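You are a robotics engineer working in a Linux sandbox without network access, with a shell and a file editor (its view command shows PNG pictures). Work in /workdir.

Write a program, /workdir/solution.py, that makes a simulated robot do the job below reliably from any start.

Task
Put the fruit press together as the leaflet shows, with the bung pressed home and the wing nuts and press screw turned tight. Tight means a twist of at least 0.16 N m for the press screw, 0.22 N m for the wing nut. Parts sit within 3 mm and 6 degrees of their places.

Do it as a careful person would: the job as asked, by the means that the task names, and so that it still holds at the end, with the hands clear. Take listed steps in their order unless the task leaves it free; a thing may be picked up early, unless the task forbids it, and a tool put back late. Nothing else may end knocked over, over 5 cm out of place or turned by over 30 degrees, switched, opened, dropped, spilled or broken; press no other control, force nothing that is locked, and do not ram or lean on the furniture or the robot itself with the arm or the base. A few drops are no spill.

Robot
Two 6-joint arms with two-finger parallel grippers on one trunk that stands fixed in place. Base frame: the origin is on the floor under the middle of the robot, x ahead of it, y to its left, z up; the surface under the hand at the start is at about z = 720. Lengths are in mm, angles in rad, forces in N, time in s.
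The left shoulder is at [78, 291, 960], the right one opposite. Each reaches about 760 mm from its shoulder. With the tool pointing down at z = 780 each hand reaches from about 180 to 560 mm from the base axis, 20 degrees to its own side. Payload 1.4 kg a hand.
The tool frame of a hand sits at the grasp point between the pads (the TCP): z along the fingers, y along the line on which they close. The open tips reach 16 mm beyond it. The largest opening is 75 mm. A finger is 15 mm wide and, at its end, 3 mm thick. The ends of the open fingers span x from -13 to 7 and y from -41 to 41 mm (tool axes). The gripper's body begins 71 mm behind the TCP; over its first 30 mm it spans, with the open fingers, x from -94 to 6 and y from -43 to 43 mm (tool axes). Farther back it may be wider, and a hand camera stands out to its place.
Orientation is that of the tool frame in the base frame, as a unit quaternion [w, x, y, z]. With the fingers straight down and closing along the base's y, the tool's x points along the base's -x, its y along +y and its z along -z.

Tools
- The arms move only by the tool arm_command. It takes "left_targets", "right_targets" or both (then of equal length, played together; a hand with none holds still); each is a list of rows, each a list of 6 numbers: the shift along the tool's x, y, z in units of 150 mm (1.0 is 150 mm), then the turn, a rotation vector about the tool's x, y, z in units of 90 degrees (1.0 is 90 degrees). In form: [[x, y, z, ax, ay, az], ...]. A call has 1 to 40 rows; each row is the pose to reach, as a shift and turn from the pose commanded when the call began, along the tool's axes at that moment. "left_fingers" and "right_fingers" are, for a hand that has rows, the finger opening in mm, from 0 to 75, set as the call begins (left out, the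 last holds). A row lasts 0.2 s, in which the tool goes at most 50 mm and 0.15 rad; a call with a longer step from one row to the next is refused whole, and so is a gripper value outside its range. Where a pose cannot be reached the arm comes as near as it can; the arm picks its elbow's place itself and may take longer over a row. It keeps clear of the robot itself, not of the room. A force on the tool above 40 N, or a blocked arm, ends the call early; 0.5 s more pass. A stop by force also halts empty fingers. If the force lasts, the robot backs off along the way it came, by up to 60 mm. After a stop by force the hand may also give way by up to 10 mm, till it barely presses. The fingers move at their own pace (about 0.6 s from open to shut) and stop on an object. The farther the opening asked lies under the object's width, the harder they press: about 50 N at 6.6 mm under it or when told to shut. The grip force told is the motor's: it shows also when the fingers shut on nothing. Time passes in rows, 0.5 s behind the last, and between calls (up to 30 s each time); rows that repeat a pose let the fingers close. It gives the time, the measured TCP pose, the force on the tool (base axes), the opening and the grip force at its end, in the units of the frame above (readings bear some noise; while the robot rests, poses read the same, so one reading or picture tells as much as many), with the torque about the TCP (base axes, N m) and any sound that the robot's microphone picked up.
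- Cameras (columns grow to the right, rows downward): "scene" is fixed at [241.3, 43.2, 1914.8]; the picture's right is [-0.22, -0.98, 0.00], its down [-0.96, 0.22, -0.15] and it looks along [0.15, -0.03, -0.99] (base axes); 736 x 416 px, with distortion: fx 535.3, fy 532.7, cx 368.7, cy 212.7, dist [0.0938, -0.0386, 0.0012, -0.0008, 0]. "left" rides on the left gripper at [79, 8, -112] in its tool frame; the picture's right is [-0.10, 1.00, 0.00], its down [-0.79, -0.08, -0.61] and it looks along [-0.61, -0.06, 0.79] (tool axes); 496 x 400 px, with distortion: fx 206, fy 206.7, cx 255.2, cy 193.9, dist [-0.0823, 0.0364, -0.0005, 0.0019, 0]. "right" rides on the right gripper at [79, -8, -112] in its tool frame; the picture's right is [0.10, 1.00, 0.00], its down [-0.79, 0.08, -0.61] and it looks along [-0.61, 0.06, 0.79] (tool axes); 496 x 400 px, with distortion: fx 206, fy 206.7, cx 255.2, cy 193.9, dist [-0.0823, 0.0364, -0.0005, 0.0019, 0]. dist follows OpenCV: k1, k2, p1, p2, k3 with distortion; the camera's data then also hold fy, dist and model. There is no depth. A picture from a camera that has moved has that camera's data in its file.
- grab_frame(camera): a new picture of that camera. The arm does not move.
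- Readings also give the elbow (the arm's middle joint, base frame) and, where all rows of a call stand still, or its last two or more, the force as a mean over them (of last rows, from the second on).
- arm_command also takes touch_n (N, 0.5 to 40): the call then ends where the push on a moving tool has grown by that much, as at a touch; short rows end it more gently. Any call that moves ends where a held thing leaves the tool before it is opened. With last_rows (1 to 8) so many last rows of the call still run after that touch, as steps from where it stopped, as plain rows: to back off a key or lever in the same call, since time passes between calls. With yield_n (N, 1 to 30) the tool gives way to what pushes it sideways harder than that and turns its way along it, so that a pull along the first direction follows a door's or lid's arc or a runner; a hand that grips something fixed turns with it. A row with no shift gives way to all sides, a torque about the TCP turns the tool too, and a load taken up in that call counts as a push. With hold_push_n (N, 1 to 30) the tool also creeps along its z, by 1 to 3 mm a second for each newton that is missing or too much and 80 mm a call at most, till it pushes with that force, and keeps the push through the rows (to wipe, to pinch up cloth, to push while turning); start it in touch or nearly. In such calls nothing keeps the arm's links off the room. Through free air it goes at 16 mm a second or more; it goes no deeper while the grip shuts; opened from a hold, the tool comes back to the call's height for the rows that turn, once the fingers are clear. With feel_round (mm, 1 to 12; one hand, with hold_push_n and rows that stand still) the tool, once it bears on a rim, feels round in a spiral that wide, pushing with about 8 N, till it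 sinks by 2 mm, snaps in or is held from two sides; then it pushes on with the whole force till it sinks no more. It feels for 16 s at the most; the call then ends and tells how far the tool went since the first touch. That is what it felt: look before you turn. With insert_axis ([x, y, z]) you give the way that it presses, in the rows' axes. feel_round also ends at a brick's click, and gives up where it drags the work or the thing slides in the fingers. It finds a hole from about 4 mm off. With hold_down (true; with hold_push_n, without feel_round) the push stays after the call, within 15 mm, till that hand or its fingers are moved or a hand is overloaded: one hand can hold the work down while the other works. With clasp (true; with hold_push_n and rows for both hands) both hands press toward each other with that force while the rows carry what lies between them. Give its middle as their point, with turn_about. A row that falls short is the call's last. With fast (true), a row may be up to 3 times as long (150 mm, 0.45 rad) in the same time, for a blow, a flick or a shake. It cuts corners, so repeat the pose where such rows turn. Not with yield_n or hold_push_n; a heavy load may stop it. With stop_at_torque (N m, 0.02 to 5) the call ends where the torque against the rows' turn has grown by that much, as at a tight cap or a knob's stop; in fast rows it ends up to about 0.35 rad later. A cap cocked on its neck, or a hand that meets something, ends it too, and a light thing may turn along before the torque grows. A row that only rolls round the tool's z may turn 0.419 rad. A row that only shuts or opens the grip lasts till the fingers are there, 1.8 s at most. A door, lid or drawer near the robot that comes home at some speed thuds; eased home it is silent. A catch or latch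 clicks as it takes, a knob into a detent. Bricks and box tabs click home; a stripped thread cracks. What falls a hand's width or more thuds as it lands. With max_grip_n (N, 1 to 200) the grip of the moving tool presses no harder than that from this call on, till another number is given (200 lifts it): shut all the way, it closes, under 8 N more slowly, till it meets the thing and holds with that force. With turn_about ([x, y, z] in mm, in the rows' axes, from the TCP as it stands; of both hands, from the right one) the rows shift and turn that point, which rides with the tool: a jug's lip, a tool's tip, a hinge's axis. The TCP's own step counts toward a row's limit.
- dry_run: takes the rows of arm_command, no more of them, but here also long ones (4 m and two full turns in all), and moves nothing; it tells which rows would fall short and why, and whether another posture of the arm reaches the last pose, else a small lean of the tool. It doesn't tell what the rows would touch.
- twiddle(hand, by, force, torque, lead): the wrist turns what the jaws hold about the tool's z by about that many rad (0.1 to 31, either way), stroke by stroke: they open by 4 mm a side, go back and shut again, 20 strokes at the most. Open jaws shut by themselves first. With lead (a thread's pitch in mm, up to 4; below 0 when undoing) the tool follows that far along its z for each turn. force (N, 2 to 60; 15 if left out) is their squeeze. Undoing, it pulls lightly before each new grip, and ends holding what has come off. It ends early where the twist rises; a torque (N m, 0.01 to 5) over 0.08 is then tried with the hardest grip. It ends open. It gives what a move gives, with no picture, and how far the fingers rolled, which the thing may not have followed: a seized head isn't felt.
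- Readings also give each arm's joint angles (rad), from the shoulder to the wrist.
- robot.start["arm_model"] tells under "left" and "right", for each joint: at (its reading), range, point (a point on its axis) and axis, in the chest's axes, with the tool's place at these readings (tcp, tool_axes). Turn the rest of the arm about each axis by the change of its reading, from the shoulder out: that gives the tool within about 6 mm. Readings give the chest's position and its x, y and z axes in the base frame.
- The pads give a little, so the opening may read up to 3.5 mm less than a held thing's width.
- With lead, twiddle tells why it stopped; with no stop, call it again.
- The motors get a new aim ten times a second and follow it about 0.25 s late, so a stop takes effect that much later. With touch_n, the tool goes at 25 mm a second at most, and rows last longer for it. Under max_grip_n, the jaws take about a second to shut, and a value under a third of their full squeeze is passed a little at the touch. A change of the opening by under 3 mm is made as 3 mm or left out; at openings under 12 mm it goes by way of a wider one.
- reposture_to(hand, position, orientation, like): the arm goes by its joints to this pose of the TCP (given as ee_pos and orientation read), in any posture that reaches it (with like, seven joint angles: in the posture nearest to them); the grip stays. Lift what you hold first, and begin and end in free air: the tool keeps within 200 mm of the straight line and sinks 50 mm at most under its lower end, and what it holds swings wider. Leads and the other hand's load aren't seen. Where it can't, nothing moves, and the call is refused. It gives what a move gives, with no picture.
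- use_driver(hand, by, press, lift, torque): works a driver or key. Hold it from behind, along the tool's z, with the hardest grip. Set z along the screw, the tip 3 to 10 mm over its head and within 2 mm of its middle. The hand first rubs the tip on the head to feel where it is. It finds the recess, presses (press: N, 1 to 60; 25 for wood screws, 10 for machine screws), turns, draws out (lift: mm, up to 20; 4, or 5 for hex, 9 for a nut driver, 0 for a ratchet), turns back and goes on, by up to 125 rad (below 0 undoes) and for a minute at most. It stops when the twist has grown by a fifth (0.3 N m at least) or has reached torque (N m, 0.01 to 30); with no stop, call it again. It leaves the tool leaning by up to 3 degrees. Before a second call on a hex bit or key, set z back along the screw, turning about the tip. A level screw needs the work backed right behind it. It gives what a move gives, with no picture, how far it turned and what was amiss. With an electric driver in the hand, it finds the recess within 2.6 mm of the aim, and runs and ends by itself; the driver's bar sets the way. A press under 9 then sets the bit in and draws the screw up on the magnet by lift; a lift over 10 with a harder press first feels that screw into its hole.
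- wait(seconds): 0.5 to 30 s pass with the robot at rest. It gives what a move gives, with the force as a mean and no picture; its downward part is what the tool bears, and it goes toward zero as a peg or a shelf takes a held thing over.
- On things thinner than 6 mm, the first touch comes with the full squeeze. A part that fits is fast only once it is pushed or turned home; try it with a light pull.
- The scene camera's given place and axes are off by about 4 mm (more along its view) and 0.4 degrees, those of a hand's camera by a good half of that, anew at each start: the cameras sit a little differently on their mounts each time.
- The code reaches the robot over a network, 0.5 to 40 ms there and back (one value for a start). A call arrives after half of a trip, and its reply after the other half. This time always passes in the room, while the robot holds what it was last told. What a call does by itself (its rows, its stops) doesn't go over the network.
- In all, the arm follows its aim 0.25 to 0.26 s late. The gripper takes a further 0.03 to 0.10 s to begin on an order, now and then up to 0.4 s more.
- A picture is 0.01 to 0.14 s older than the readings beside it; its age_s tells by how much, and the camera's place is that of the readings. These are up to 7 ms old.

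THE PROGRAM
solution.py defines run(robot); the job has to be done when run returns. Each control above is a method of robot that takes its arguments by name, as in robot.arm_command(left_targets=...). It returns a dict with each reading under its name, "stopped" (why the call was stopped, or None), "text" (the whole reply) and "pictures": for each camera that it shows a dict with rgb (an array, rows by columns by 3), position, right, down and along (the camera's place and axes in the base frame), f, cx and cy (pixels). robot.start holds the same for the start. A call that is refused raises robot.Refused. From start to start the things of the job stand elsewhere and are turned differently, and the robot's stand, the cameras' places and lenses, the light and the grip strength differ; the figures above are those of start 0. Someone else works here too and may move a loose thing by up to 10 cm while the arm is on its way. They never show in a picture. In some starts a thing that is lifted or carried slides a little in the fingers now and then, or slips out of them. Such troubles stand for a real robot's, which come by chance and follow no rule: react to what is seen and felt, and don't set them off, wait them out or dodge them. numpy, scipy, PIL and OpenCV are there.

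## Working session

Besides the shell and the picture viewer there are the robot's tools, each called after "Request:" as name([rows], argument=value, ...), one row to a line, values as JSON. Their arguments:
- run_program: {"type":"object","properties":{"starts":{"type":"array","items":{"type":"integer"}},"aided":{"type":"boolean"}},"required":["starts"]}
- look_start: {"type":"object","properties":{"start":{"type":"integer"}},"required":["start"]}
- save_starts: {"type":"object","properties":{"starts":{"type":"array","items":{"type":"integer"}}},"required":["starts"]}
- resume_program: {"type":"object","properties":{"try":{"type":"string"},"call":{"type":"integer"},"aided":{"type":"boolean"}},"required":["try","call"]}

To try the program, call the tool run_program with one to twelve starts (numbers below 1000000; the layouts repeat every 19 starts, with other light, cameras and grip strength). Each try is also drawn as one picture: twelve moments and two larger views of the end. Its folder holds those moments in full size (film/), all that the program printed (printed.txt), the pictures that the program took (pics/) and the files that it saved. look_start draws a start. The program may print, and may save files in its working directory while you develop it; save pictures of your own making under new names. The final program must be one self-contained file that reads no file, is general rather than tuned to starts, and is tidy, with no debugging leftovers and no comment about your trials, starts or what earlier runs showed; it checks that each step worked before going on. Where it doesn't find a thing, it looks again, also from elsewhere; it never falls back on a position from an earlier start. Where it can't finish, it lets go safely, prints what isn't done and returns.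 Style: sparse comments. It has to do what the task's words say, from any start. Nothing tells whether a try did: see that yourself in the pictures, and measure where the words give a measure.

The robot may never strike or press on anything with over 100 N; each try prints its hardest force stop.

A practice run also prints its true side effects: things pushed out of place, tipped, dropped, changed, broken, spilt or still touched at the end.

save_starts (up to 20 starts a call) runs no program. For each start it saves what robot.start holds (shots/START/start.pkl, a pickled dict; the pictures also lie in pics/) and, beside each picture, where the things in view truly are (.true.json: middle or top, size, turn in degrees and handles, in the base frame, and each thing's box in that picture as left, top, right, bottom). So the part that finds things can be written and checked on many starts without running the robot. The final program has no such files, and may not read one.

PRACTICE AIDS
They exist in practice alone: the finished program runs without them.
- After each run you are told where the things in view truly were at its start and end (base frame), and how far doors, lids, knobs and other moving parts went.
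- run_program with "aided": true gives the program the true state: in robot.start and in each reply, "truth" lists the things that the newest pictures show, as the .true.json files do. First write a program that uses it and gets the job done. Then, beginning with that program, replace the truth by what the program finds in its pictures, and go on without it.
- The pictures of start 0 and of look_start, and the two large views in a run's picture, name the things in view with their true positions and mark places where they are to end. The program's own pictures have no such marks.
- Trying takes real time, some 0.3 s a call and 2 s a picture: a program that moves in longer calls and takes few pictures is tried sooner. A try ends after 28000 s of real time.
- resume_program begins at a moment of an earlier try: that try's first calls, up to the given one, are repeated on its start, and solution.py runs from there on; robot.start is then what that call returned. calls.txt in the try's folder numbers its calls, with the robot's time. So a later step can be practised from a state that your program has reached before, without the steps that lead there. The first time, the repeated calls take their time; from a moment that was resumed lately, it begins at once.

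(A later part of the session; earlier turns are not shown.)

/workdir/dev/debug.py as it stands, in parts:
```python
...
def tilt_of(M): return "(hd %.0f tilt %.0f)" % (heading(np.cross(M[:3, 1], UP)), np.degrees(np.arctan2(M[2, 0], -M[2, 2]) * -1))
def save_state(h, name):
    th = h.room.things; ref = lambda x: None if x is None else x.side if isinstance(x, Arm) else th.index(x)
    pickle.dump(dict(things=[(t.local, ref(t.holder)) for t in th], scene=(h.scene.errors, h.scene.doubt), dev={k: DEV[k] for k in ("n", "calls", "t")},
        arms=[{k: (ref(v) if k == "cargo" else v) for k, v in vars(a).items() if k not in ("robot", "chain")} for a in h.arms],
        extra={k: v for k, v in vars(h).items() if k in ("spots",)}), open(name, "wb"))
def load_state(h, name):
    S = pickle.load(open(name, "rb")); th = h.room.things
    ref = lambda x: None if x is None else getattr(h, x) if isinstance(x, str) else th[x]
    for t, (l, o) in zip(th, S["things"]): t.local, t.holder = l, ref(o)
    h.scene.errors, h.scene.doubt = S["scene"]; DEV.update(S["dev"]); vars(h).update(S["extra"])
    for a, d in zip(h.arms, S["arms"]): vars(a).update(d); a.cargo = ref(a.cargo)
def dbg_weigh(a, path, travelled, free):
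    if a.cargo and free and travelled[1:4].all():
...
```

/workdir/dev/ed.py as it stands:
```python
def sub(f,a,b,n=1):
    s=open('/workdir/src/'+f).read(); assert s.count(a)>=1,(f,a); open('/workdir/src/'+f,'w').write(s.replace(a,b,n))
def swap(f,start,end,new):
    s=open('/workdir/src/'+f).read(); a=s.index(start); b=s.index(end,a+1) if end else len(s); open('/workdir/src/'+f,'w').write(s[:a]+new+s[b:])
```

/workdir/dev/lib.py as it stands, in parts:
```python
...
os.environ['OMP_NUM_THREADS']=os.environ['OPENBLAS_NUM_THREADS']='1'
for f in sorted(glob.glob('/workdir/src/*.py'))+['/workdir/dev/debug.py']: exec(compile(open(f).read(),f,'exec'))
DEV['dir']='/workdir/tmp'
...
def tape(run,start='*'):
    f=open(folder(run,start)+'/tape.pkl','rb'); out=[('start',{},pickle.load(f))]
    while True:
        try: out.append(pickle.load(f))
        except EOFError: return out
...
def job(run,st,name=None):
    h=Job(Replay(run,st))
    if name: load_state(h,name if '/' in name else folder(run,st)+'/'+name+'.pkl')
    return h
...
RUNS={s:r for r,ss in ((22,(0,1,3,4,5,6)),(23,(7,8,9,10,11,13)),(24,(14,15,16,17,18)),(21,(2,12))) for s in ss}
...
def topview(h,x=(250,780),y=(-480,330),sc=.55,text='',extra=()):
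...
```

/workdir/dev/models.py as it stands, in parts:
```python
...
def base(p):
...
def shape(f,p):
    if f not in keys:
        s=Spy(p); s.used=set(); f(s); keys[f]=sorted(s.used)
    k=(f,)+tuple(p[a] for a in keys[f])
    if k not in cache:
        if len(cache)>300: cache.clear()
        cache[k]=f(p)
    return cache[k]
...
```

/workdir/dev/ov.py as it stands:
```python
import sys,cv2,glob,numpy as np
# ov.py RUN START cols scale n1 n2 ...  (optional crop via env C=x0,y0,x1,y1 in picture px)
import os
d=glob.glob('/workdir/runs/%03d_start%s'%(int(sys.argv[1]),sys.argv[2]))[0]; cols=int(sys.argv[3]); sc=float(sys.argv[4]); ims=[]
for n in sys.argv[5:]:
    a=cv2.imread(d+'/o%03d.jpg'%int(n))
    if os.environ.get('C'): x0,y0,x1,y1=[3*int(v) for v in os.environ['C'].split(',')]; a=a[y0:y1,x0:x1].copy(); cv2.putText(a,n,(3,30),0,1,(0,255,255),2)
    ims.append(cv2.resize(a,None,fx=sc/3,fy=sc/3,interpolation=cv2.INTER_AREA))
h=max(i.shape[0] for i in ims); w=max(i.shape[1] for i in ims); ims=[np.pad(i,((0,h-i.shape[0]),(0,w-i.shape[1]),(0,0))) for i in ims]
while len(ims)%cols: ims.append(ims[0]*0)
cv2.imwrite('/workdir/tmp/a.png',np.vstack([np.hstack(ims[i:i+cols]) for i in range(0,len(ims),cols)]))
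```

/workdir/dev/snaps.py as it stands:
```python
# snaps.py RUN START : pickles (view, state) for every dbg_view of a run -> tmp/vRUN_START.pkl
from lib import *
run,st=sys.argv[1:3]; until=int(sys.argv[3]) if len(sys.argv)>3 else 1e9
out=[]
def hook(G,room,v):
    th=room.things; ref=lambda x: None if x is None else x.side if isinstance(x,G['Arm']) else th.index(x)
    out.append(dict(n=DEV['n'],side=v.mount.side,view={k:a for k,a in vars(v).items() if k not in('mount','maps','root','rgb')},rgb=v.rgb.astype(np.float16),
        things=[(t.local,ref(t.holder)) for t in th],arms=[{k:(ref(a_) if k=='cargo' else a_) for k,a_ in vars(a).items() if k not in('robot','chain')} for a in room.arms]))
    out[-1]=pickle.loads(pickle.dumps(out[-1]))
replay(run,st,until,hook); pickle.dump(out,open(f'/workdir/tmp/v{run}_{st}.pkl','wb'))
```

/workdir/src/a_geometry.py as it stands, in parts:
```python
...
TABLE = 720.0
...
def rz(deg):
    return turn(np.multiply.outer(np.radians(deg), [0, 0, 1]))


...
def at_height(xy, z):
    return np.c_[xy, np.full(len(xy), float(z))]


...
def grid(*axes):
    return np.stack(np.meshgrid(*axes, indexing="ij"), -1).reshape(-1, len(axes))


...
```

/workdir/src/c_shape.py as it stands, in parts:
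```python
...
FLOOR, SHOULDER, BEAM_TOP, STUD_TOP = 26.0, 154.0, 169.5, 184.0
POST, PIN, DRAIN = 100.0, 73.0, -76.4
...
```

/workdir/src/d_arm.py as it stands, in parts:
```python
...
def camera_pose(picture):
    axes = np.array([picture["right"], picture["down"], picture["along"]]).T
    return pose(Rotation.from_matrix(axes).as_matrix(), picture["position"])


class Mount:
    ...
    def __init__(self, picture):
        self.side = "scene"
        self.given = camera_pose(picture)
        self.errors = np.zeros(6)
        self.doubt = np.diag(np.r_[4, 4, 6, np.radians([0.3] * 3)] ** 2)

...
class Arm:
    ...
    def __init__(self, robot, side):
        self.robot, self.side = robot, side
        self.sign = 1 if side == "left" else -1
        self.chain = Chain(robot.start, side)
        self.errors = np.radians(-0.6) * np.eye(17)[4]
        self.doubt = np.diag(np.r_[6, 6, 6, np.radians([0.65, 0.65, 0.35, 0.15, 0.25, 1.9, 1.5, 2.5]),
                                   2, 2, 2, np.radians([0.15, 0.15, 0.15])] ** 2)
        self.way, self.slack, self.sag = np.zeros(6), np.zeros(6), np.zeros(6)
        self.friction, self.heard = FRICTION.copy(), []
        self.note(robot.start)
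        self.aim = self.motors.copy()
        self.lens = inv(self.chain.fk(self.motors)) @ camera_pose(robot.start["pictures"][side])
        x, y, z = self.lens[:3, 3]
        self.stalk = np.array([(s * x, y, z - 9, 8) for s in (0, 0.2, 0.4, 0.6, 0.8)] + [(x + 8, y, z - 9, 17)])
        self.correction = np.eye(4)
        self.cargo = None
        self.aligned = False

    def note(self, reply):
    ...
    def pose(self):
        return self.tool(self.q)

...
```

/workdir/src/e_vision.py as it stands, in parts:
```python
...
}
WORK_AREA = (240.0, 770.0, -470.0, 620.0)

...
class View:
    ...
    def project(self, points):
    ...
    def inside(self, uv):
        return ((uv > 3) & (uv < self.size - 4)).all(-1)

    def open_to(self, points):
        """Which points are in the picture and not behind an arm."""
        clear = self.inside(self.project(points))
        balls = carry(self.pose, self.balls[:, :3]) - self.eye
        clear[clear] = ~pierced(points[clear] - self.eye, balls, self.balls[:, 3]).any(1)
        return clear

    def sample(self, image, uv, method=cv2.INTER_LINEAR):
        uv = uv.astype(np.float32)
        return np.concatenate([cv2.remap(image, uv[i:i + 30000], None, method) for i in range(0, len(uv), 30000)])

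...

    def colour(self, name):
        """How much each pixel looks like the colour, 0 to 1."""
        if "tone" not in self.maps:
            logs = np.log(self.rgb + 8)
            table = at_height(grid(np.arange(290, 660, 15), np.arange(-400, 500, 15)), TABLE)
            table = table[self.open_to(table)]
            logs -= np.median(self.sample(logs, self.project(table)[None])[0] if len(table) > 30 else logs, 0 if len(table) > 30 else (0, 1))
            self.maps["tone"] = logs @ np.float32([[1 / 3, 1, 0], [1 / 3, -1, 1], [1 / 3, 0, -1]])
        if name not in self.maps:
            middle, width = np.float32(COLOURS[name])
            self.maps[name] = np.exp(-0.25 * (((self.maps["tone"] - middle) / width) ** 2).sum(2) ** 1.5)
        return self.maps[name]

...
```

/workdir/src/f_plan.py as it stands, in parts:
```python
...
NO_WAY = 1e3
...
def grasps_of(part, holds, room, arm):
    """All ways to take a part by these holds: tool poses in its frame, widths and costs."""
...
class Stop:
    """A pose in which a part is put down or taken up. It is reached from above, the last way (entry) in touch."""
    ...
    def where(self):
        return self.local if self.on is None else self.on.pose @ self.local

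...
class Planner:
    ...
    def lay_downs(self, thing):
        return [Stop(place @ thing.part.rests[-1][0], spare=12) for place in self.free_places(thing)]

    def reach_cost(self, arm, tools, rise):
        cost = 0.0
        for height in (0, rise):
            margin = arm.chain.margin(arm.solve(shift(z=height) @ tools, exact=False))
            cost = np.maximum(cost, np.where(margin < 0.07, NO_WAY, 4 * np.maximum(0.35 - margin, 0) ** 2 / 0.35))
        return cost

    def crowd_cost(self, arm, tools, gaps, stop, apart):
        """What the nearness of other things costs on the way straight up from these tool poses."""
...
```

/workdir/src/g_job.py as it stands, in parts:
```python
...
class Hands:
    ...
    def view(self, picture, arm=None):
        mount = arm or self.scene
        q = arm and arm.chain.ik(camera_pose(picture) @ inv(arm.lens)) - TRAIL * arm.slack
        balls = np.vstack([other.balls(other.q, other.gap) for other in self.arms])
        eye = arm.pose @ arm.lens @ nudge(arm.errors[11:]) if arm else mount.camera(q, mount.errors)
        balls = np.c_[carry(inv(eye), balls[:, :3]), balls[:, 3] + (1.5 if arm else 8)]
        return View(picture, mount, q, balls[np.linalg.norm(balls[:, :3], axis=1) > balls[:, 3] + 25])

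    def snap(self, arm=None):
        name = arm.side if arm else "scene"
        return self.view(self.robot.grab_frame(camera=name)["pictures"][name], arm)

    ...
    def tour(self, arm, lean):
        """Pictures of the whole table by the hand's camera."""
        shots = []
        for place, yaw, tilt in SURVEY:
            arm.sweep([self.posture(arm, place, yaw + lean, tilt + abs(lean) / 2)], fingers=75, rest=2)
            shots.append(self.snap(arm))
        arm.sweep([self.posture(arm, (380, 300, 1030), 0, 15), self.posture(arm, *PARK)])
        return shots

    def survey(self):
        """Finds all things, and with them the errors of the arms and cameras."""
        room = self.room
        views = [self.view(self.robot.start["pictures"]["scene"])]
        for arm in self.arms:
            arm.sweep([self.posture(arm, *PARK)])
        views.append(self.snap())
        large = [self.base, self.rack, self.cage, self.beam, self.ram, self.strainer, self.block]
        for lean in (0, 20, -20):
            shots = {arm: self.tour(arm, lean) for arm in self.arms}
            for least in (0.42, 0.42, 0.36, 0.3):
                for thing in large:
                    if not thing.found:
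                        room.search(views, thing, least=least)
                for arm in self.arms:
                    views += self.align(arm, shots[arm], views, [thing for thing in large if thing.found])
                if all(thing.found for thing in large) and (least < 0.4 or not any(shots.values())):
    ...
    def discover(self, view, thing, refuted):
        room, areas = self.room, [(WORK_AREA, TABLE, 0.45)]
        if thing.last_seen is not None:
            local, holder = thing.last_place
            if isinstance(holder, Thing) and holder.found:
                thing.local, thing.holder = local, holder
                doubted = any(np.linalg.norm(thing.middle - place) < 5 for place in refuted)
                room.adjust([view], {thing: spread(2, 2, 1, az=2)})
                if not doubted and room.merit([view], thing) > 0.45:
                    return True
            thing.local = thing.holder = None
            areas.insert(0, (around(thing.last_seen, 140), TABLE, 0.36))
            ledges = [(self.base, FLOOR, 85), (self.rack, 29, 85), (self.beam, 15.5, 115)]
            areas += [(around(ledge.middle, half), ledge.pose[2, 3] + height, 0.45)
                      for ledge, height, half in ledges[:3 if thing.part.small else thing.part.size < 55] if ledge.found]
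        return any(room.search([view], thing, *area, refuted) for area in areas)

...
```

```bash
cd /workdir && PYTHONPATH=dev python3 - <<'EOF'
from ed import *
sub('e_vision.py','xxxx' if 0 else 'WORK_AREA = (','WORK_AREA = (')
sub('g_job.py','ledges[:3 if thing.part.small else thing.part.size < 55]','ledges[:3 if thing.part.small else int(thing.part.size < 55)]')
EOF
grep 'plan\|FAILED\|SAVE\|STOPPED\|SOUND\|SURVEY\|FIND\|absent\|gap' runs/042_start2/log.txt | cut -c1-220 | head -70; echo; tail -22 runs/042_start7/log.txt | cut -c1-400;  echo; tail -12 runs/042_start6/log.txt | cut -c1-300
```

```text
25/11 40 SURVEY base[487.6 60.2 720.1 yaw 0.1 slant 0.0] rack[533.2 -195.4 720.1 yaw -0.0 slant 0.0] basket cage[506.4 386.5 719.7 yaw 5.8 slant 0.0] cross beam[275.3 47.8 720.5 yaw 92.0 slant 0.0] press ram[395.4 134.5 
25/11 40 plan bung 2.00 carries 1 right tilts (hd -68 tilt -0) (hd -8 tilt -0) width 18.01 to [324.3 -147.9 729.0 yaw -7.5 slant 90.0]
35/13 74   gap 16.80 18.01 [0.14 0.12 2.31]
43/14 90 FIND? bung[321.4 -156.7 729.0 yaw -7.0 slant 90.0]
45/15 92 FIND bung[322.0 -156.6 729.0 yaw -8.3 slant 90.0]
45/15 92 plan bung 2.01 carries 1 right tilts (hd -8 tilt 5) (hd -8 tilt 5) width 18.32 to [324.4 -147.7 729.0 yaw -8.3 slant 90.0]
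56/17 108   gap 17.10 18.32 [-0.15  1.69  3.51]
64/18 122 FIND? bung[321.8 -146.6 729.0 yaw -9.2 slant 90.0]
66/19 125 FIND bung[321.7 -147.4 729.0 yaw -10.9 slant 90.0]
66/19 125 plan bung 2.00 carries 1 right tilts (hd -8 tilt -5) (hd -8 tilt -5) width 19.39 to [324.5 -147.0 729.0 yaw -10.9 slant 90.0]
75/21 139   gap 16.50 19.39 [ 1.86 -0.16  2.28]
83/22 153 FIND? bung[322.9 -150.3 729.0 yaw -7.9 slant 90.0]
85/23 158 FIND bung[322.4 -149.0 729.0 yaw -8.3 slant 90.0]
85/23 158 plan bung 2.00 carries 1 right tilts (hd -8 tilt -5) (hd -8 tilt -5) width 18.34 to [324.4 -147.7 729.0 yaw -8.3 slant 90.0]
97/25 178   gap 16.80 18.34 [ 0.79 -0.03  2.43]
105/26 192 FIND? bung[322.7 -148.3 729.0 yaw -7.2 slant 90.0]
107/27 196 FIND bung[322.5 -145.5 729.0 yaw -9.8 slant 90.0]
107/27 196 plan bung 2.00 carries 1 right tilts (hd -8 tilt -5) (hd -8 tilt -5) width 18.96 to [324.4 -147.3 729.0 yaw -9.8 slant 90.0]
115/29 211   gap 16.80 18.96 [0.52 1.31 2.32]
123/30 225 FIND? bung[322.2 -147.9 729.0 yaw -8.5 slant 90.0]
125/31 230 FIND bung[321.6 -146.5 729.0 yaw -9.0 slant 90.0]
125/31 230 plan bung 2.00 carries 1 right tilts (hd -8 tilt -5) (hd -8 tilt -5) width 18.61 to [324.4 -147.5 729.0 yaw -9.0 slant 90.0]
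133/33 244   gap 17.10 18.61 [ 1.13 -0.01  2.3 ]
141/34 258 FIND? bung[323.8 -147.2 729.0 yaw -8.2 slant 90.0]
143/35 263 FIND bung[324.2 -147.5 729.0 yaw -8.7 slant 90.0]
143/35 263 FAILED the bung can't be taken the right way
143/35 263 plan bung 2.31 carries 1 right tilts (hd 15 tilt -5) (hd 15 tilt -5) width 26.24 to [324.4 -147.6 729.0 yaw -8.7 slant 90.0]
154/37 281   gap 17.40 26.24 [-2.14 -0.89  2.18]
162/38 295 FIND? bung[320.6 -151.2 729.0 yaw 7.2 slant 90.0]
164/39 300 FIND bung[320.3 -152.8 729.0 yaw 5.9 slant 90.0]
164/39 300 plan bung 2.12 carries 1 right tilts (hd 15 tilt -5) (hd 15 tilt -5) width 21.63 to [324.3 -151.6 729.0 yaw 5.9 slant 90.0]
174/41 316   gap 16.80 21.63 [0.89 0.99 2.34]
182/42 330 FIND? bung[321.6 -154.6 729.0 yaw 15.0 slant 90.0]
184/43 335 FIND bung[321.0 -155.7 729.0 yaw 13.1 slant 90.0]
184/43 335 plan bung 2.00 carries 1 right tilts (hd 15 tilt -5) (hd 15 tilt -5) width 18.79 to [324.6 -153.6 729.0 yaw 13.1 slant 90.0]
193/45 350   gap 16.80 18.79 [1.5  0.76 2.12]
201/46 364 FIND? bung[323.4 -153.3 729.0 yaw 15.2 slant 90.0]
203/47 368 FIND bung[323.2 -154.3 729.0 yaw 13.6 slant 90.0]
203/47 368 plan bung 2.00 carries 1 right tilts (hd 15 tilt -5) (hd 15 tilt -5) width 18.60 to [324.6 -153.7 729.0 yaw 13.6 slant 90.0]
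212/49 384   gap 16.80 18.60 [-0.78 -0.64  0.5 ]
220/50 397 FIND? bung[323.6 -155.1 729.0 yaw 15.5 slant 90.0]
222/51 402 FIND bung[323.2 -156.0 729.0 yaw 14.1 slant 90.0]
222/51 402 plan bung 2.00 carries 1 right tilts (hd 15 tilt -5) (hd 15 tilt -5) width 18.39 to [324.7 -153.8 729.0 yaw 14.1 slant 90.0]
231/53 417   gap 17.10 18.39 [-0.33 -0.57  1.77]
239/54 431 FIND? bung[323.3 -153.6 729.0 yaw 16.0 slant 90.0]
241/55 435 FIND bung[323.4 -155.0 729.0 yaw 14.9 slant 90.0]
241/55 435 plan bung 2.00 carries 1 right tilts (hd 15 tilt -5) (hd 15 tilt -5) width 18.06 to [324.7 -154.1 729.0 yaw 14.9 slant 90.0]
253/57 454   gap 17.10 18.06 [-0.52  0.21  0.73]
261/58 468 FIND? bung[324.0 -154.8 729.0 yaw 15.5 slant 90.0]
263/59 472 FIND bung[323.6 -155.5 729.0 yaw 14.4 slant 90.0]
263/59 472 FAILED the bung can't be taken the right way
263/59 472 plan bung 2.31 carries 1 right tilts (hd 38 tilt -5) (hd 38 tilt -5) width 26.09 to [324.7 -153.9 729.0 yaw 14.4 slant 90.0]
272/61 489   gap 16.80 26.09 [-0.55 -0.    1.07]
280/62 503 FIND? bung[323.1 -161.7 729.0 yaw 34.8 slant 90.0]
282/63 507 FIND bung[323.4 -162.7 729.0 yaw 32.9 slant 90.0]
282/63 507 plan bung 2.03 carries 1 right tilts (hd 38 tilt -5) (hd 38 tilt -5) width 19.91 to [326.7 -158.6 729.0 yaw 32.9 slant 90.0]
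291/65 523   gap 17.10 19.91 [0.71 1.05 1.33]
299/66 536 FIND? bung[325.9 -160.0 729.0 yaw 36.6 slant 90.0]
301/67 541 FIND bung[326.0 -160.7 729.0 yaw 35.3 slant 90.0]
301/67 541 plan bung 2.00 carries 1 right tilts (hd 38 tilt -5) (hd 38 tilt -5) width 18.91 to [327.1 -159.1 729.0 yaw 35.3 slant 90.0]
310/69 556   gap 16.80 18.91 [1.87 1.19 1.75]
318/70 570 FIND? bung[324.9 -160.7 729.0 yaw 37.7 slant 90.0]
320/71 574 FIND bung[326.2 -161.9 729.0 yaw 38.0 slant 90.0]
320/71 574 plan bung 2.00 carries 1 right tilts (hd 38 tilt -5) (hd 38 tilt -5) width 18.22 to [327.6 -159.7 729.0 yaw 38.0 slant 90.0]
329/73 589   gap 16.80 18.22 [-0.7  -0.28  1.39]
337/74 603 FIND? bung[325.9 -158.8 729.0 yaw 37.0 slant 90.0]
339/75 607 FIND bung[326.6 -160.0 729.0 yaw 36.4 slant 90.0]
339/75 607 plan bung 2.00 carries 1 right tilts (hd 38 tilt -5) (hd 38 tilt -5) width 18.48 to [327.3 -159.4 729.0 yaw 36.4 slant 90.0]
348/77 623   gap 17.10 18.48 [ 0.04 -0.12  2.15]
356/78 637 FIND? bung[323.2 -160.3 729.0 yaw 35.6 slant 90.0]

25/11 39   alike [89.01 37.27 71.77]
25/11 39   try wing nut[288.3 62.9 728.8 yaw -96.3 slant 90.0] 0.49
25/11 39   alike [ -5.18 -25.45 -13.32 -30.47 -42.92]
25/11 39   try wing nut[280.9 62.9 719.9 yaw 46.0 slant 0.0] 0.22
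25/11 39   alike [30.58 14.72]
25/11 39   try bung[473.5 -330.6 729.3 yaw 128.2 slant 90.0] 0.48
25/11 39   alike [14.37  4.52]
25/11 39   try bung[657.9 608.1 729.0 yaw 94.8 slant 90.0] 0.31
25/11 39   alike [ 0.79 -9.44]
25/11 39   try bung[569.2 600.7 729.0 yaw 79.2 slant 90.0] 0.18
25/11 39 SURVEY base[491.1 63.4 719.9 yaw 0.1 slant 0.0] rack[536.7 -191.9 719.9 yaw 0.1 slant 0.0] basket cage[521.5 311.2 719.7 yaw 66.3 slant 0.0] cross beam[369.4 57.6 720.0 yaw 112.4 slant 0.0] press ram[324.8 254.4 719.7 yaw 2.3 slant 0.0] strainer disc[355.3 429.2 720.2 yaw -0.0 slant 0.0] block[386.5 -267.4 719.5 yaw -0.2 slant 0.0] bung[473.5 -330.6 729.3 yaw 128.2 slant 90.0] leaflet[645
  left [-7.76  2.36  0.77 -0.1  -0.69 -0.2   0.06 -0.   -1.42  1.01  0.96 -0.38  0.06  1.46 -0.11 -0.11 -0.08]
  right [12.3   6.04 -3.35 -0.21 -0.79  0.08  0.09  0.09  3.53  1.14 -3.32  1.28 -1.74 -3.4  -0.17  0.   -0.03]
25/11 39 plan bung 6.59 carries 2 right tilts (hd -52 tilt -5) (hd 120 tilt -5) width 18 to [332.1 -36.3 729.0 yaw -60.0 slant 90.0]
27/12 67   camera [ 0.64 -0.2   0.28] [-0.01 -0.02  0.01] 38.22 38.41 bung[476.0 -331.3 729.3 yaw 127.2 slant 90.0]
27/12 67   alike [23.73  4.62]
27/12 67   spot bung[475.9 -331.4 729.3 yaw 126.9 slant 90.0] 0.70 55 0.89
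29/13 69   camera [ 0.88 -0.55  0.79] [-0.02 -0.04  0.  ] 36.26 36.97 bung[477.7 -333.1 729.3 yaw 127.6 slant 90.0]
29/13 69   alike [23.01 -3.48]
29/13 69   spot bung[477.8 -333.1 729.2 yaw 127.7 slant 90.0] 0.70 53 0.03
29/13 69   absent block[386.5 -267.4 719.5 yaw -0.2 slant 0.0]
29/13 69 FAILED the block is not where it was

83/20 155 PLACED bung[416.1 11.2 739.3 yaw 0.1 slant 0.4] [0.06 0.1  0.09 0.12 0.4  0.  ] 0.59 28
83/20 155 PLACED bung[416.1 11.7 754.8 yaw 0.1 slant 0.3] [ 0.09  0.56 15.63 -0.27  0.11  0.  ] 0.34 44
84/20 157 SAVE 0 bung
84/20 157 plan strainer disc 2.82 carries 1 left tilts (hd -62 tilt 20) (hd -60 tilt 20) width 34 to [492.4 11.2 746.4 yaw 0.1 slant 0.0]
87/21 166   camera [ 0.2   0.6  -0.06] [ 0.04 -0.    0.03] 164.09 163.97 strainer disc[375.2 424.9 719.8 yaw -1.8 slant 0.0]
87/21 166   spot strainer disc[375.2 424.9 719.8 yaw -1.8 slant 0.0] 0.81 95 0.87
89/22 169   camera [-0.45  1.15 -0.95] [0.03 0.07 0.  ] 91.95 91.95 strainer disc[374.1 425.3 719.9 yaw -1.8 slant 0.0]
89/22 169   spot strainer disc[374.1 425.3 719.9 yaw -1.8 slant 0.0] 0.84 91 0.66
92/22 173   at grasp [ 1.06 -0.02  0.37]
93/22 174   gap 33.00 34 [0.98 0.45 0.64]
94/22 176 STOPPED stopped in row 7 (left hand): the held thing left the tool; the commanded pose is now the measured one []
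95/22 177 FAILED the arm was stopped
```

```bash
cd /workdir && cat > dev/t20.py <<'EOF'
from lib import *
for run,st in ((42,7),(42,6),(41,10)):
    print(run,st)
    T=tape(run,st); out={}
    for n,k,r in T[1:]:
        if n=='grab_frame':
            for c,p in r['pictures'].items():
                M=camera_pose(p); 
                class V(View):
                    def __init__(s): pass
                v=V(); v.pose=M; v.focal=np.array([p['f'],p.get('fy',p['f'])]); v.centre=np.array([p['cx'],p['cy']]); v.dist=np.array(p.get('dist',np.zeros(5))); v.size=np.array(p['rgb'].shape[1::-1])
                table = at_height(grid(np.arange(290, 660, 15), np.arange(-400, 500, 15)), TABLE)
                uv=v.project(table); ok=v.inside(uv)
                logs=np.log(p['rgb'].astype(np.float32)+8)
                if ok.sum()>30: out.setdefault(c,[]).append(np.r_[np.median(v.sample(logs,uv[ok][None])[0],0)@np.float32([[1 / 3, 1, 0], [1 / 3, -1, 1], [1 / 3, 0, -1]]),M[2,3]-720])
    for c in out: print(c); print(np.array(out[c])[:22].T)
EOF
cd dev && python3 t20.py; cd ..; python3 dev/ov.py 42 7 2 1.5 12 13
```

```text
42 7
scene
[[   4.78]
 [   0.22]
 [   0.18]
 [1117.8 ]]
left
[[  4.75   4.69   4.72   4.6    4.61]
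 [  0.1    0.11   0.09   0.09   0.08]
 [  0.13   0.14   0.13   0.13   0.13]
 [391.   362.2  391.4  349.6  373.  ]]
right
[[  4.81   4.76   4.78   4.77   4.77   4.59   4.52   4.63]
 [  0.17   0.2    0.18   0.19   0.19   0.22   0.25   0.22]
 [  0.17   0.18   0.19   0.18   0.21   0.21   0.26   0.21]
 [393.7  365.7  392.4  352.7  374.4  261.9  161.   267.9 ]]
42 6
scene
[[   4.47]
 [   0.17]
 [   0.21]
 [1135.1 ]]
left
[[  4.73   4.66   4.69   4.65   4.65   4.3    3.84   4.48]
 [  0.15   0.18   0.17   0.17   0.16   0.37   0.29   0.25]
 [  0.21   0.21   0.21   0.19   0.2    0.26   0.19   0.22]
 [392.4  363.9  391.8  351.3  374.1  238.2  125.3  230.6 ]]
right
[[  4.72   4.77   4.75   4.84   4.73   4.56   4.6    4.54   4.56   4.57   4.41   4.5    4.19   4.18]
 [  0.19   0.22   0.21   0.19   0.2    0.24   0.19   0.22   0.22   0.23   0.22   0.23   0.49   0.34]
 [  0.19   0.17   0.19   0.21   0.21   0.22   0.19   0.19   0.2    0.2    0.2    0.2    0.23   0.21]
 [391.5  364.9  392.8  353.3  375.   272.1  168.6  257.6  279.2  280.2  177.8  146.3   41.3   57.2 ]]
41 10
scene
[[  4.56]
 [  0.17]
 [  0.17]
 [958.  ]]
left
[[  4.66   4.68   4.67   4.72   4.67   4.71   4.6    4.31   4.72   4.62   4.57   4.6    4.48   4.54   4.77   4.77   4.8    4.53   4.48   4.56   4.44   4.34]
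 [  0.19   0.16   0.16   0.14   0.13   0.16   0.22   0.23   0.13   0.14   0.12   0.14   0.33   0.27   0.15   0.15   0.16   0.23   0.23   0.22   0.22   0.32]
 [  0.17   0.17   0.16   0.15   0.15   0.17   0.17   0.08   0.14   0.13   0.13   0.14   0.13   0.15   0.17   0.18   0.18   0.18   0.23   0.31   0.3    0.33]
 [391.7  362.9  393.6  350.7  374.3  393.6  237.5  124.9  240.2  158.5  158.8  161.8  241.4  142.1  244.4  165.4  180.2  231.1  133.5  247.4  228.1  188.6 ]]
right
[[  4.53   4.52   4.43   4.53   4.49   4.38   4.37   4.47   4.32   4.49   4.61   4.22   3.94   4.04   4.49   4.11]
 [  0.18   0.2    0.19   0.23   0.21   0.19   0.19   0.19   0.19   0.2    0.19   0.23   0.41   0.29   0.19   0.27]
 [  0.19   0.19   0.19   0.21   0.2    0.19   0.19   0.19   0.16   0.2    0.19   0.13   0.33   0.36   0.17   0.18]
 [392.2  363.   393.6  352.   375.6  284.4  183.1  294.7  275.   286.1  182.2  158.1   44.7   64.7  258.4  157.3 ]]
```

View /workdir/tmp/a.png

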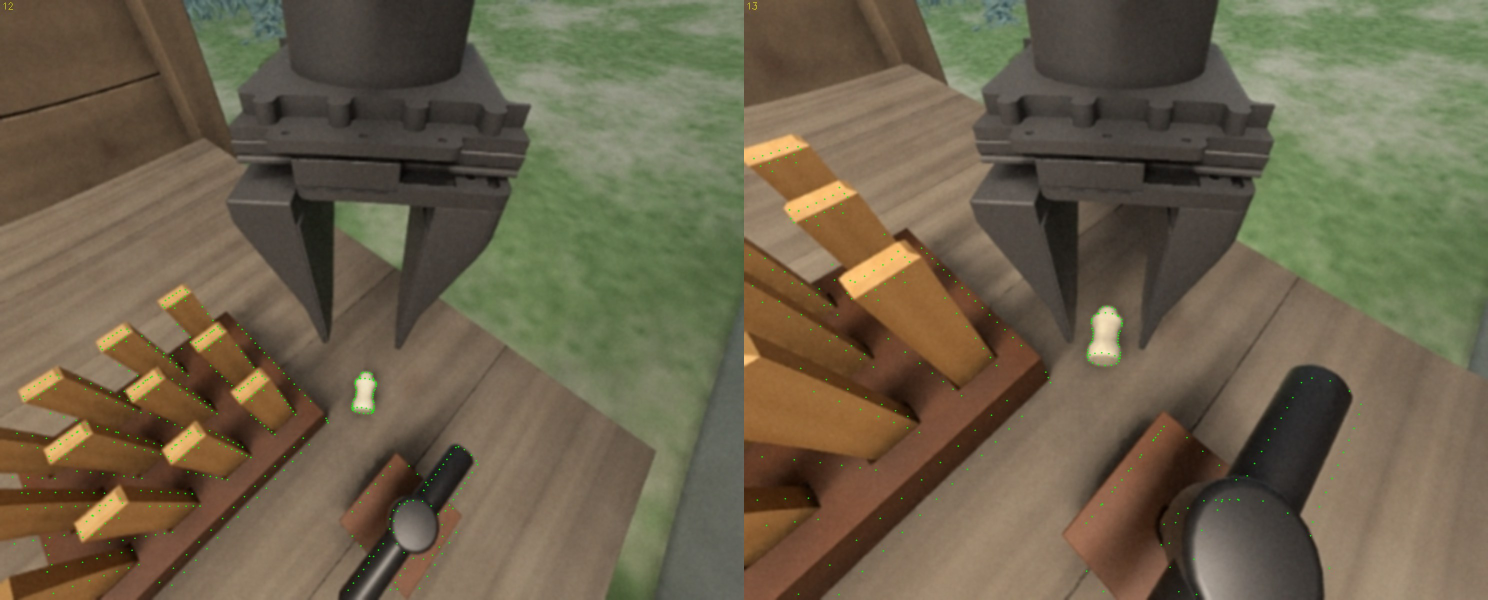

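```bash
cd /workdir && PYTHONPATH=dev python3 - <<'EOF'
from ed import *
swap('e_vision.py','    def colour(self, name):','        if name not in self.maps:','''    def table_tone(self):
        table = at_height(grid(np.arange(290, 660, 15), np.arange(-400, 500, 15)), TABLE)
        return np.median(np.log(self.sample(self.rgb, self.project(table[self.open_to(table)])[None])[0] + 8), 0)

    def colour(self, name):
        """How much each pixel looks like the colour, 0 to 1."""
        if "tone" not in self.maps:
            logs = np.log(self.rgb + 8) - self.mount.tone
            self.maps["tone"] = logs @ np.float32([[1 / 3, 1, 0], [1 / 3, -1, 1], [1 / 3, 0, -1]])
''')
sub('g_job.py','''            shots.append(self.snap(arm))
''','''            shots.append(self.snap(arm))
        arm.tone = np.median([view.table_tone() for view in shots], 0) - 0.1
''')
sub('g_job.py','''        views.append(self.snap())
''','''        views.append(self.snap())
        self.scene.tone = views[-1].table_tone()
''')
sub('d_arm.py','''        self.errors = np.zeros(6)
''','''        self.errors, self.tone = np.zeros(6), None
''')
sub('d_arm.py','''        self.aligned = False
''','''        self.aligned, self.tone = False, None
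''')
s=open('/workdir/dev/debug.py').read()
s=s.replace("scene=(h.scene.errors, h.scene.doubt),","scene=(h.scene.errors, h.scene.doubt), tone=h.scene.tone,").replace('''h.scene.errors, h.scene.doubt = S["scene"];''','''h.scene.errors, h.scene.doubt = S["scene"]; h.scene.tone = S.get("tone", np.float32([4.8,4.6,4.4]));''')
s=s.replace("a.cargo = ref(a.cargo)\ndef dbg_weigh","a.cargo = ref(a.cargo); a.tone = np.float32([4.8,4.6,4.4]) if a.tone is None else a.tone\ndef dbg_weigh")
open('/workdir/dev/debug.py','w').write(s)
EOF
cat > dev/t21.py <<'EOF'
from lib import *
h=job(42,2,'survey'); P=h.planner; b=h.bung
poses,widths,costs=grasps_of(b.part,b.part.holds,h.room,h.left)
for yaw in (0,120,240):
  stop=Stop(pose(rz(yaw), (DRAIN, 0, FLOOR - 7.2)), h.base, 7.2)
  for arm in h.arms:
    tools=stop.where@poses; r=P.reach_cost(arm,tools,stop.rise); ok=r<NO_WAY
    c=P.crowd_cost(arm,tools[ok],widths[ok]+8,stop,[b]); g=tools[ok][c<NO_WAY]
    print(yaw,arm.side,ok.sum(),len(g),sorted(set(tilt_of(t) for t in g))[:400:4] if yaw==0 else '')
cv2.imwrite('/workdir/tmp/a.png',topview(h,y=(-480,480),sc=1))
EOF
cd dev && python3 t21.py
```

```text
0 left 1242 453 ['(hd -105 tilt -0)', '(hd -105 tilt -5)', '(hd -105 tilt 25)', '(hd -105 tilt 5)', '(hd -120 tilt -20)', '(hd -120 tilt -40)', '(hd -135 tilt -10)', '(hd -135 tilt -30)', '(hd -135 tilt -5)', '(hd -135 tilt 25)', '(hd -15 tilt -5)', '(hd -15 tilt 25)', '(hd -15 tilt 45)', '(hd -15 tilt 60)', '(hd -150 tilt -20)', '(hd -150 tilt -40)', '(hd -150 tilt 5)', '(hd -30 tilt 15)', '(hd -30 tilt 35)', '(hd -30 tilt 50)', '(hd -45 tilt 10)', '(hd -45 tilt 30)', '(hd -45 tilt 5)', '(hd -60 tilt 20)', '(hd -60 tilt 40)', '(hd -75 tilt -0)', '(hd -75 tilt 20)', '(hd -75 tilt 40)', '(hd -90 tilt -0)', '(hd -90 tilt 15)', '(hd -90 tilt 35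)', '(hd -90 tilt 50)', '(hd 0 tilt 15)', '(hd 0 tilt 35)', '(hd 0 tilt 50)', '(hd 15 tilt -10)', '(hd 15 tilt 20)', '(hd 15 tilt 40)', '(hd 15 tilt 55)', '(hd 30 tilt -15)', '(hd 30 tilt 20)', '(hd 30 tilt 40)', '(hd 30 tilt 55)', '(hd 45 tilt -15)', '(hd 45 tilt 20)', '(hd 45 tilt 40)', '(hd 45 tilt 55)', '(hd 60 tilt -5)', '(hd 60 tilt 25)', '(hd 60 tilt 5)', '(hd 75 tilt 25)']
0 right 830 320 ['(hd -15 tilt 10)', '(hd -15 tilt 30)', '(hd -15 tilt 50)', '(hd -30 tilt 15)', '(hd -30 tilt 35)', '(hd -30 tilt 55)', '(hd -60 tilt -10)', '(hd 0 tilt 15)', '(hd 0 tilt 35)', '(hd 0 tilt 55)', '(hd 105 tilt 25)', '(hd 105 tilt 45)', '(hd 15 tilt 25)', '(hd 15 tilt 45)', '(hd 150 tilt -0)', '(hd 150 tilt -25)', '(hd 150 tilt -45)', '(hd 165 tilt -10)', '(hd 165 tilt -30)', '(hd 165 tilt -5)', '(hd 30 tilt 20)', '(hd 30 tilt 40)', '(hd 30 tilt 60)', '(hd 45 tilt 25)', '(hd 45 tilt 45)', '(hd 60 tilt 10)', '(hd 60 tilt 30)', '(hd 60 tilt 50)', '(hd 75 tilt 10)', '(hd 75 tilt 30)', '(hd 75 tilt 50)', '(hd 90 tilt 10)', '(hd 90 tilt 30)', '(hd 90 tilt 50)']
120 left 1242 453 
120 right 830 320 
240 left 1242 453 
240 right 830 320 
```

View /workdir/tmp/a.png

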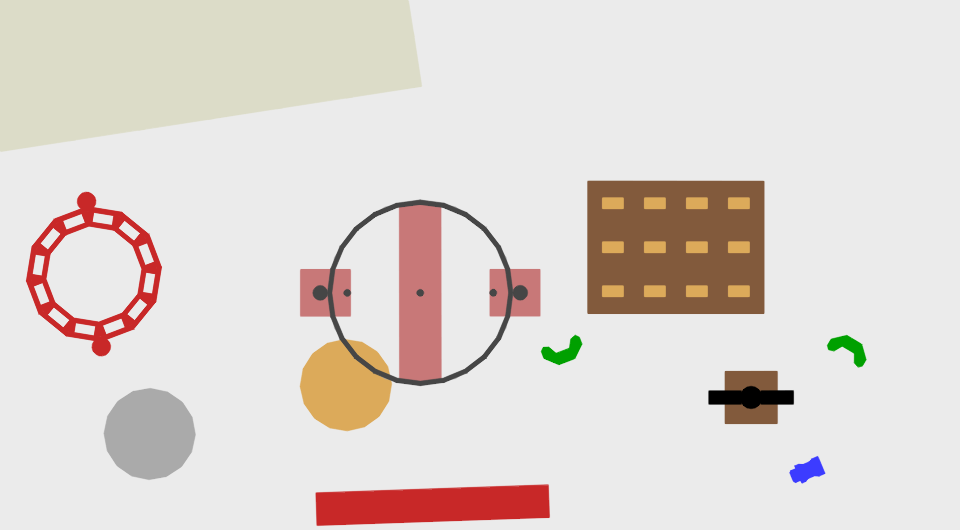

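```bash
cd /workdir && cat > dev/t21.py <<'EOF'
from lib import *
import collections
def tl(M): return int(round(np.degrees(np.arctan2(M[2, 0], -M[2, 2]) * -1)))
for st in range(19):
  h=job(RUNS[st],st,'survey'); P=h.planner; b=h.bung
  if st==0: poses,widths,costs=grasps_of(b.part,b.part.holds,h.room,h.left)
  stop=Stop(pose(rz(0), (DRAIN, 0, FLOOR - 7.2)), h.base, 7.2)
  out=[]
  for arm in h.arms:
    tools=stop.where@poses; r=P.reach_cost(arm,tools,stop.rise); ok=(r<NO_WAY)&(np.abs(tools[:,2,2])<0.78)
    c=r.copy(); c[ok]+=P.crowd_cost(arm,tools[ok],widths[ok]+8,stop,[b]); c[~ok]=NO_WAY
    g=np.flatnonzero(c<NO_WAY); res=collections.defaultdict(lambda:9)
    for s in P.lay_downs(b):
        t=s.where@poses[g]; r2=P.reach_cost(arm,t,s.rise); o=r2<NO_WAY
        r2[o]+=P.crowd_cost(arm,t[o],widths[g][o]+14,s,[b])
        for k,cc in zip(g,r2):
            res[tl(tools[k])]=min(res[tl(tools[k])],round(cc+c[k]+costs[k],1))
    out.append((arm.side,{k:float(v) for k,v in sorted(res.items()) if abs(k)>42 and k not in (45,50)}))
  print(st,int(h.base.pose[1,3]),out)
EOF
cd dev && python3 t21.py
```

```text
0 104 [('left', {-45: 9.0, 55: 9.0, 60: 1.6, 65: 1.5}), ('right', {-45: 9.0, 55: 9.0, 60: 2.1, 65: 2.1})]
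1 -39 [('left', {-55: 9.0, -50: 9.0, -45: 9.0, 55: 9.0, 60: 1.7, 65: 1.6}), ('right', {-55: 9.0, -50: 9.0, -45: 9.0, 55: 9.0, 60: 9.0, 65: 2.2})]
2 59 [('left', {-50: 9.0, -45: 9.0, 55: 9.0, 60: 9.0}), ('right', {-50: 9.0, -45: 9.0, 55: 9.0, 60: 9.0, 65: 9.0})]
3 112 [('left', {-45: 9.0, 55: 9.0, 60: 2.0, 65: 1.5}), ('right', {-45: 9.0, 55: 9.0, 60: 2.1, 65: 2.1})]
4 14 [('left', {-45: 9.0, 55: 9.0, 60: 1.6, 65: 1.5}), ('right', {-45: 9.0, 55: 9.0, 60: 1.6, 65: 1.5})]
5 10 [('left', {-45: 9.0, 55: 9.0, 60: 1.6, 65: 1.5}), ('right', {-50: 9.0, -45: 9.0, 55: 9.0, 60: 1.8, 65: 1.8})]
6 11 [('left', {-45: 9.0, 55: 9.0, 60: 2.3, 65: 1.7}), ('right', {-45: 9.0, 55: 9.0, 60: 9.0, 65: 2.7})]
7 64 [('left', {-55: 9.0, -50: 9.0, -45: 9.0, 55: 9.0, 60: 9.0, 65: 9.0}), ('right', {-45: 9.0, 55: 9.0, 60: 2.0, 65: 9.0})]
8 109 [('left', {-45: 9.0, 55: 9.0, 60: 2.9, 65: 2.4}), ('right', {55: 9.0, 60: 1.9, 65: 1.9})]
9 -36 [('left', {55: 9.0, 60: 1.8, 65: 1.7}), ('right', {-45: 9.0, 55: 9.0, 60: 9.0, 65: 9.0})]
10 59 [('left', {-50: 9.0, -45: 9.0, 55: 9.0, 60: 2.6, 65: 9.0}), ('right', {-50: 9.0, -45: 9.0, 55: 9.0, 60: 1.9, 65: 9.0})]
11 106 [('left', {-45: 9.0, 55: 9.0, 60: 1.6, 65: 1.5}), ('right', {-45: 9.0, 55: 9.0, 60: 2.0, 65: 2.0})]
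12 14 [('left', {-55: 9.0, -50: 9.0, -45: 9.0, 55: 9.0, 60: 1.8, 65: 1.6}), ('right', {-55: 9.0, -50: 9.0, -45: 9.0, 55: 9.0, 60: 1.6, 65: 1.6})]
13 107 [('left', {-55: 9.0, -50: 9.0, -45: 9.0, 55: 9.0, 60: 9.0, 65: 9.0}), ('right', {55: 9.0, 60: 2.5, 65: 2.3})]
14 13 [('left', {-45: 9.0, 55: 9.0, 60: 1.6, 65: 1.5}), ('right', {-50: 9.0, -45: 9.0, 55: 9.0, 60: 9.0, 65: 9.0})]
15 100 [('left', {55: 9.0, 60: 2.7, 65: 2.2}), ('right', {-45: 9.0, 55: 9.0, 60: 2.0, 65: 2.0})]
16 11 [('left', {55: 9.0, 60: 1.6, 65: 1.6}), ('right', {-45: 9.0, 55: 9.0, 60: 2.5, 65: 2.4})]
17 63 [('left', {-45: 9.0, 55: 9.0, 60: 3.0, 65: 1.9}), ('right', {-45: 9.0, 55: 9.0, 60: 2.0, 65: 1.9})]
18 -38 [('left', {-55: 9.0, -50: 9.0, -45: 9.0, 55: 9.0, 60: 1.8, 65: 1.8}), ('right', {-55: 9.0, -50: 9.0, -45: 9.0, 55: 9.0, 60: 9.0, 65: 9.0})]
```

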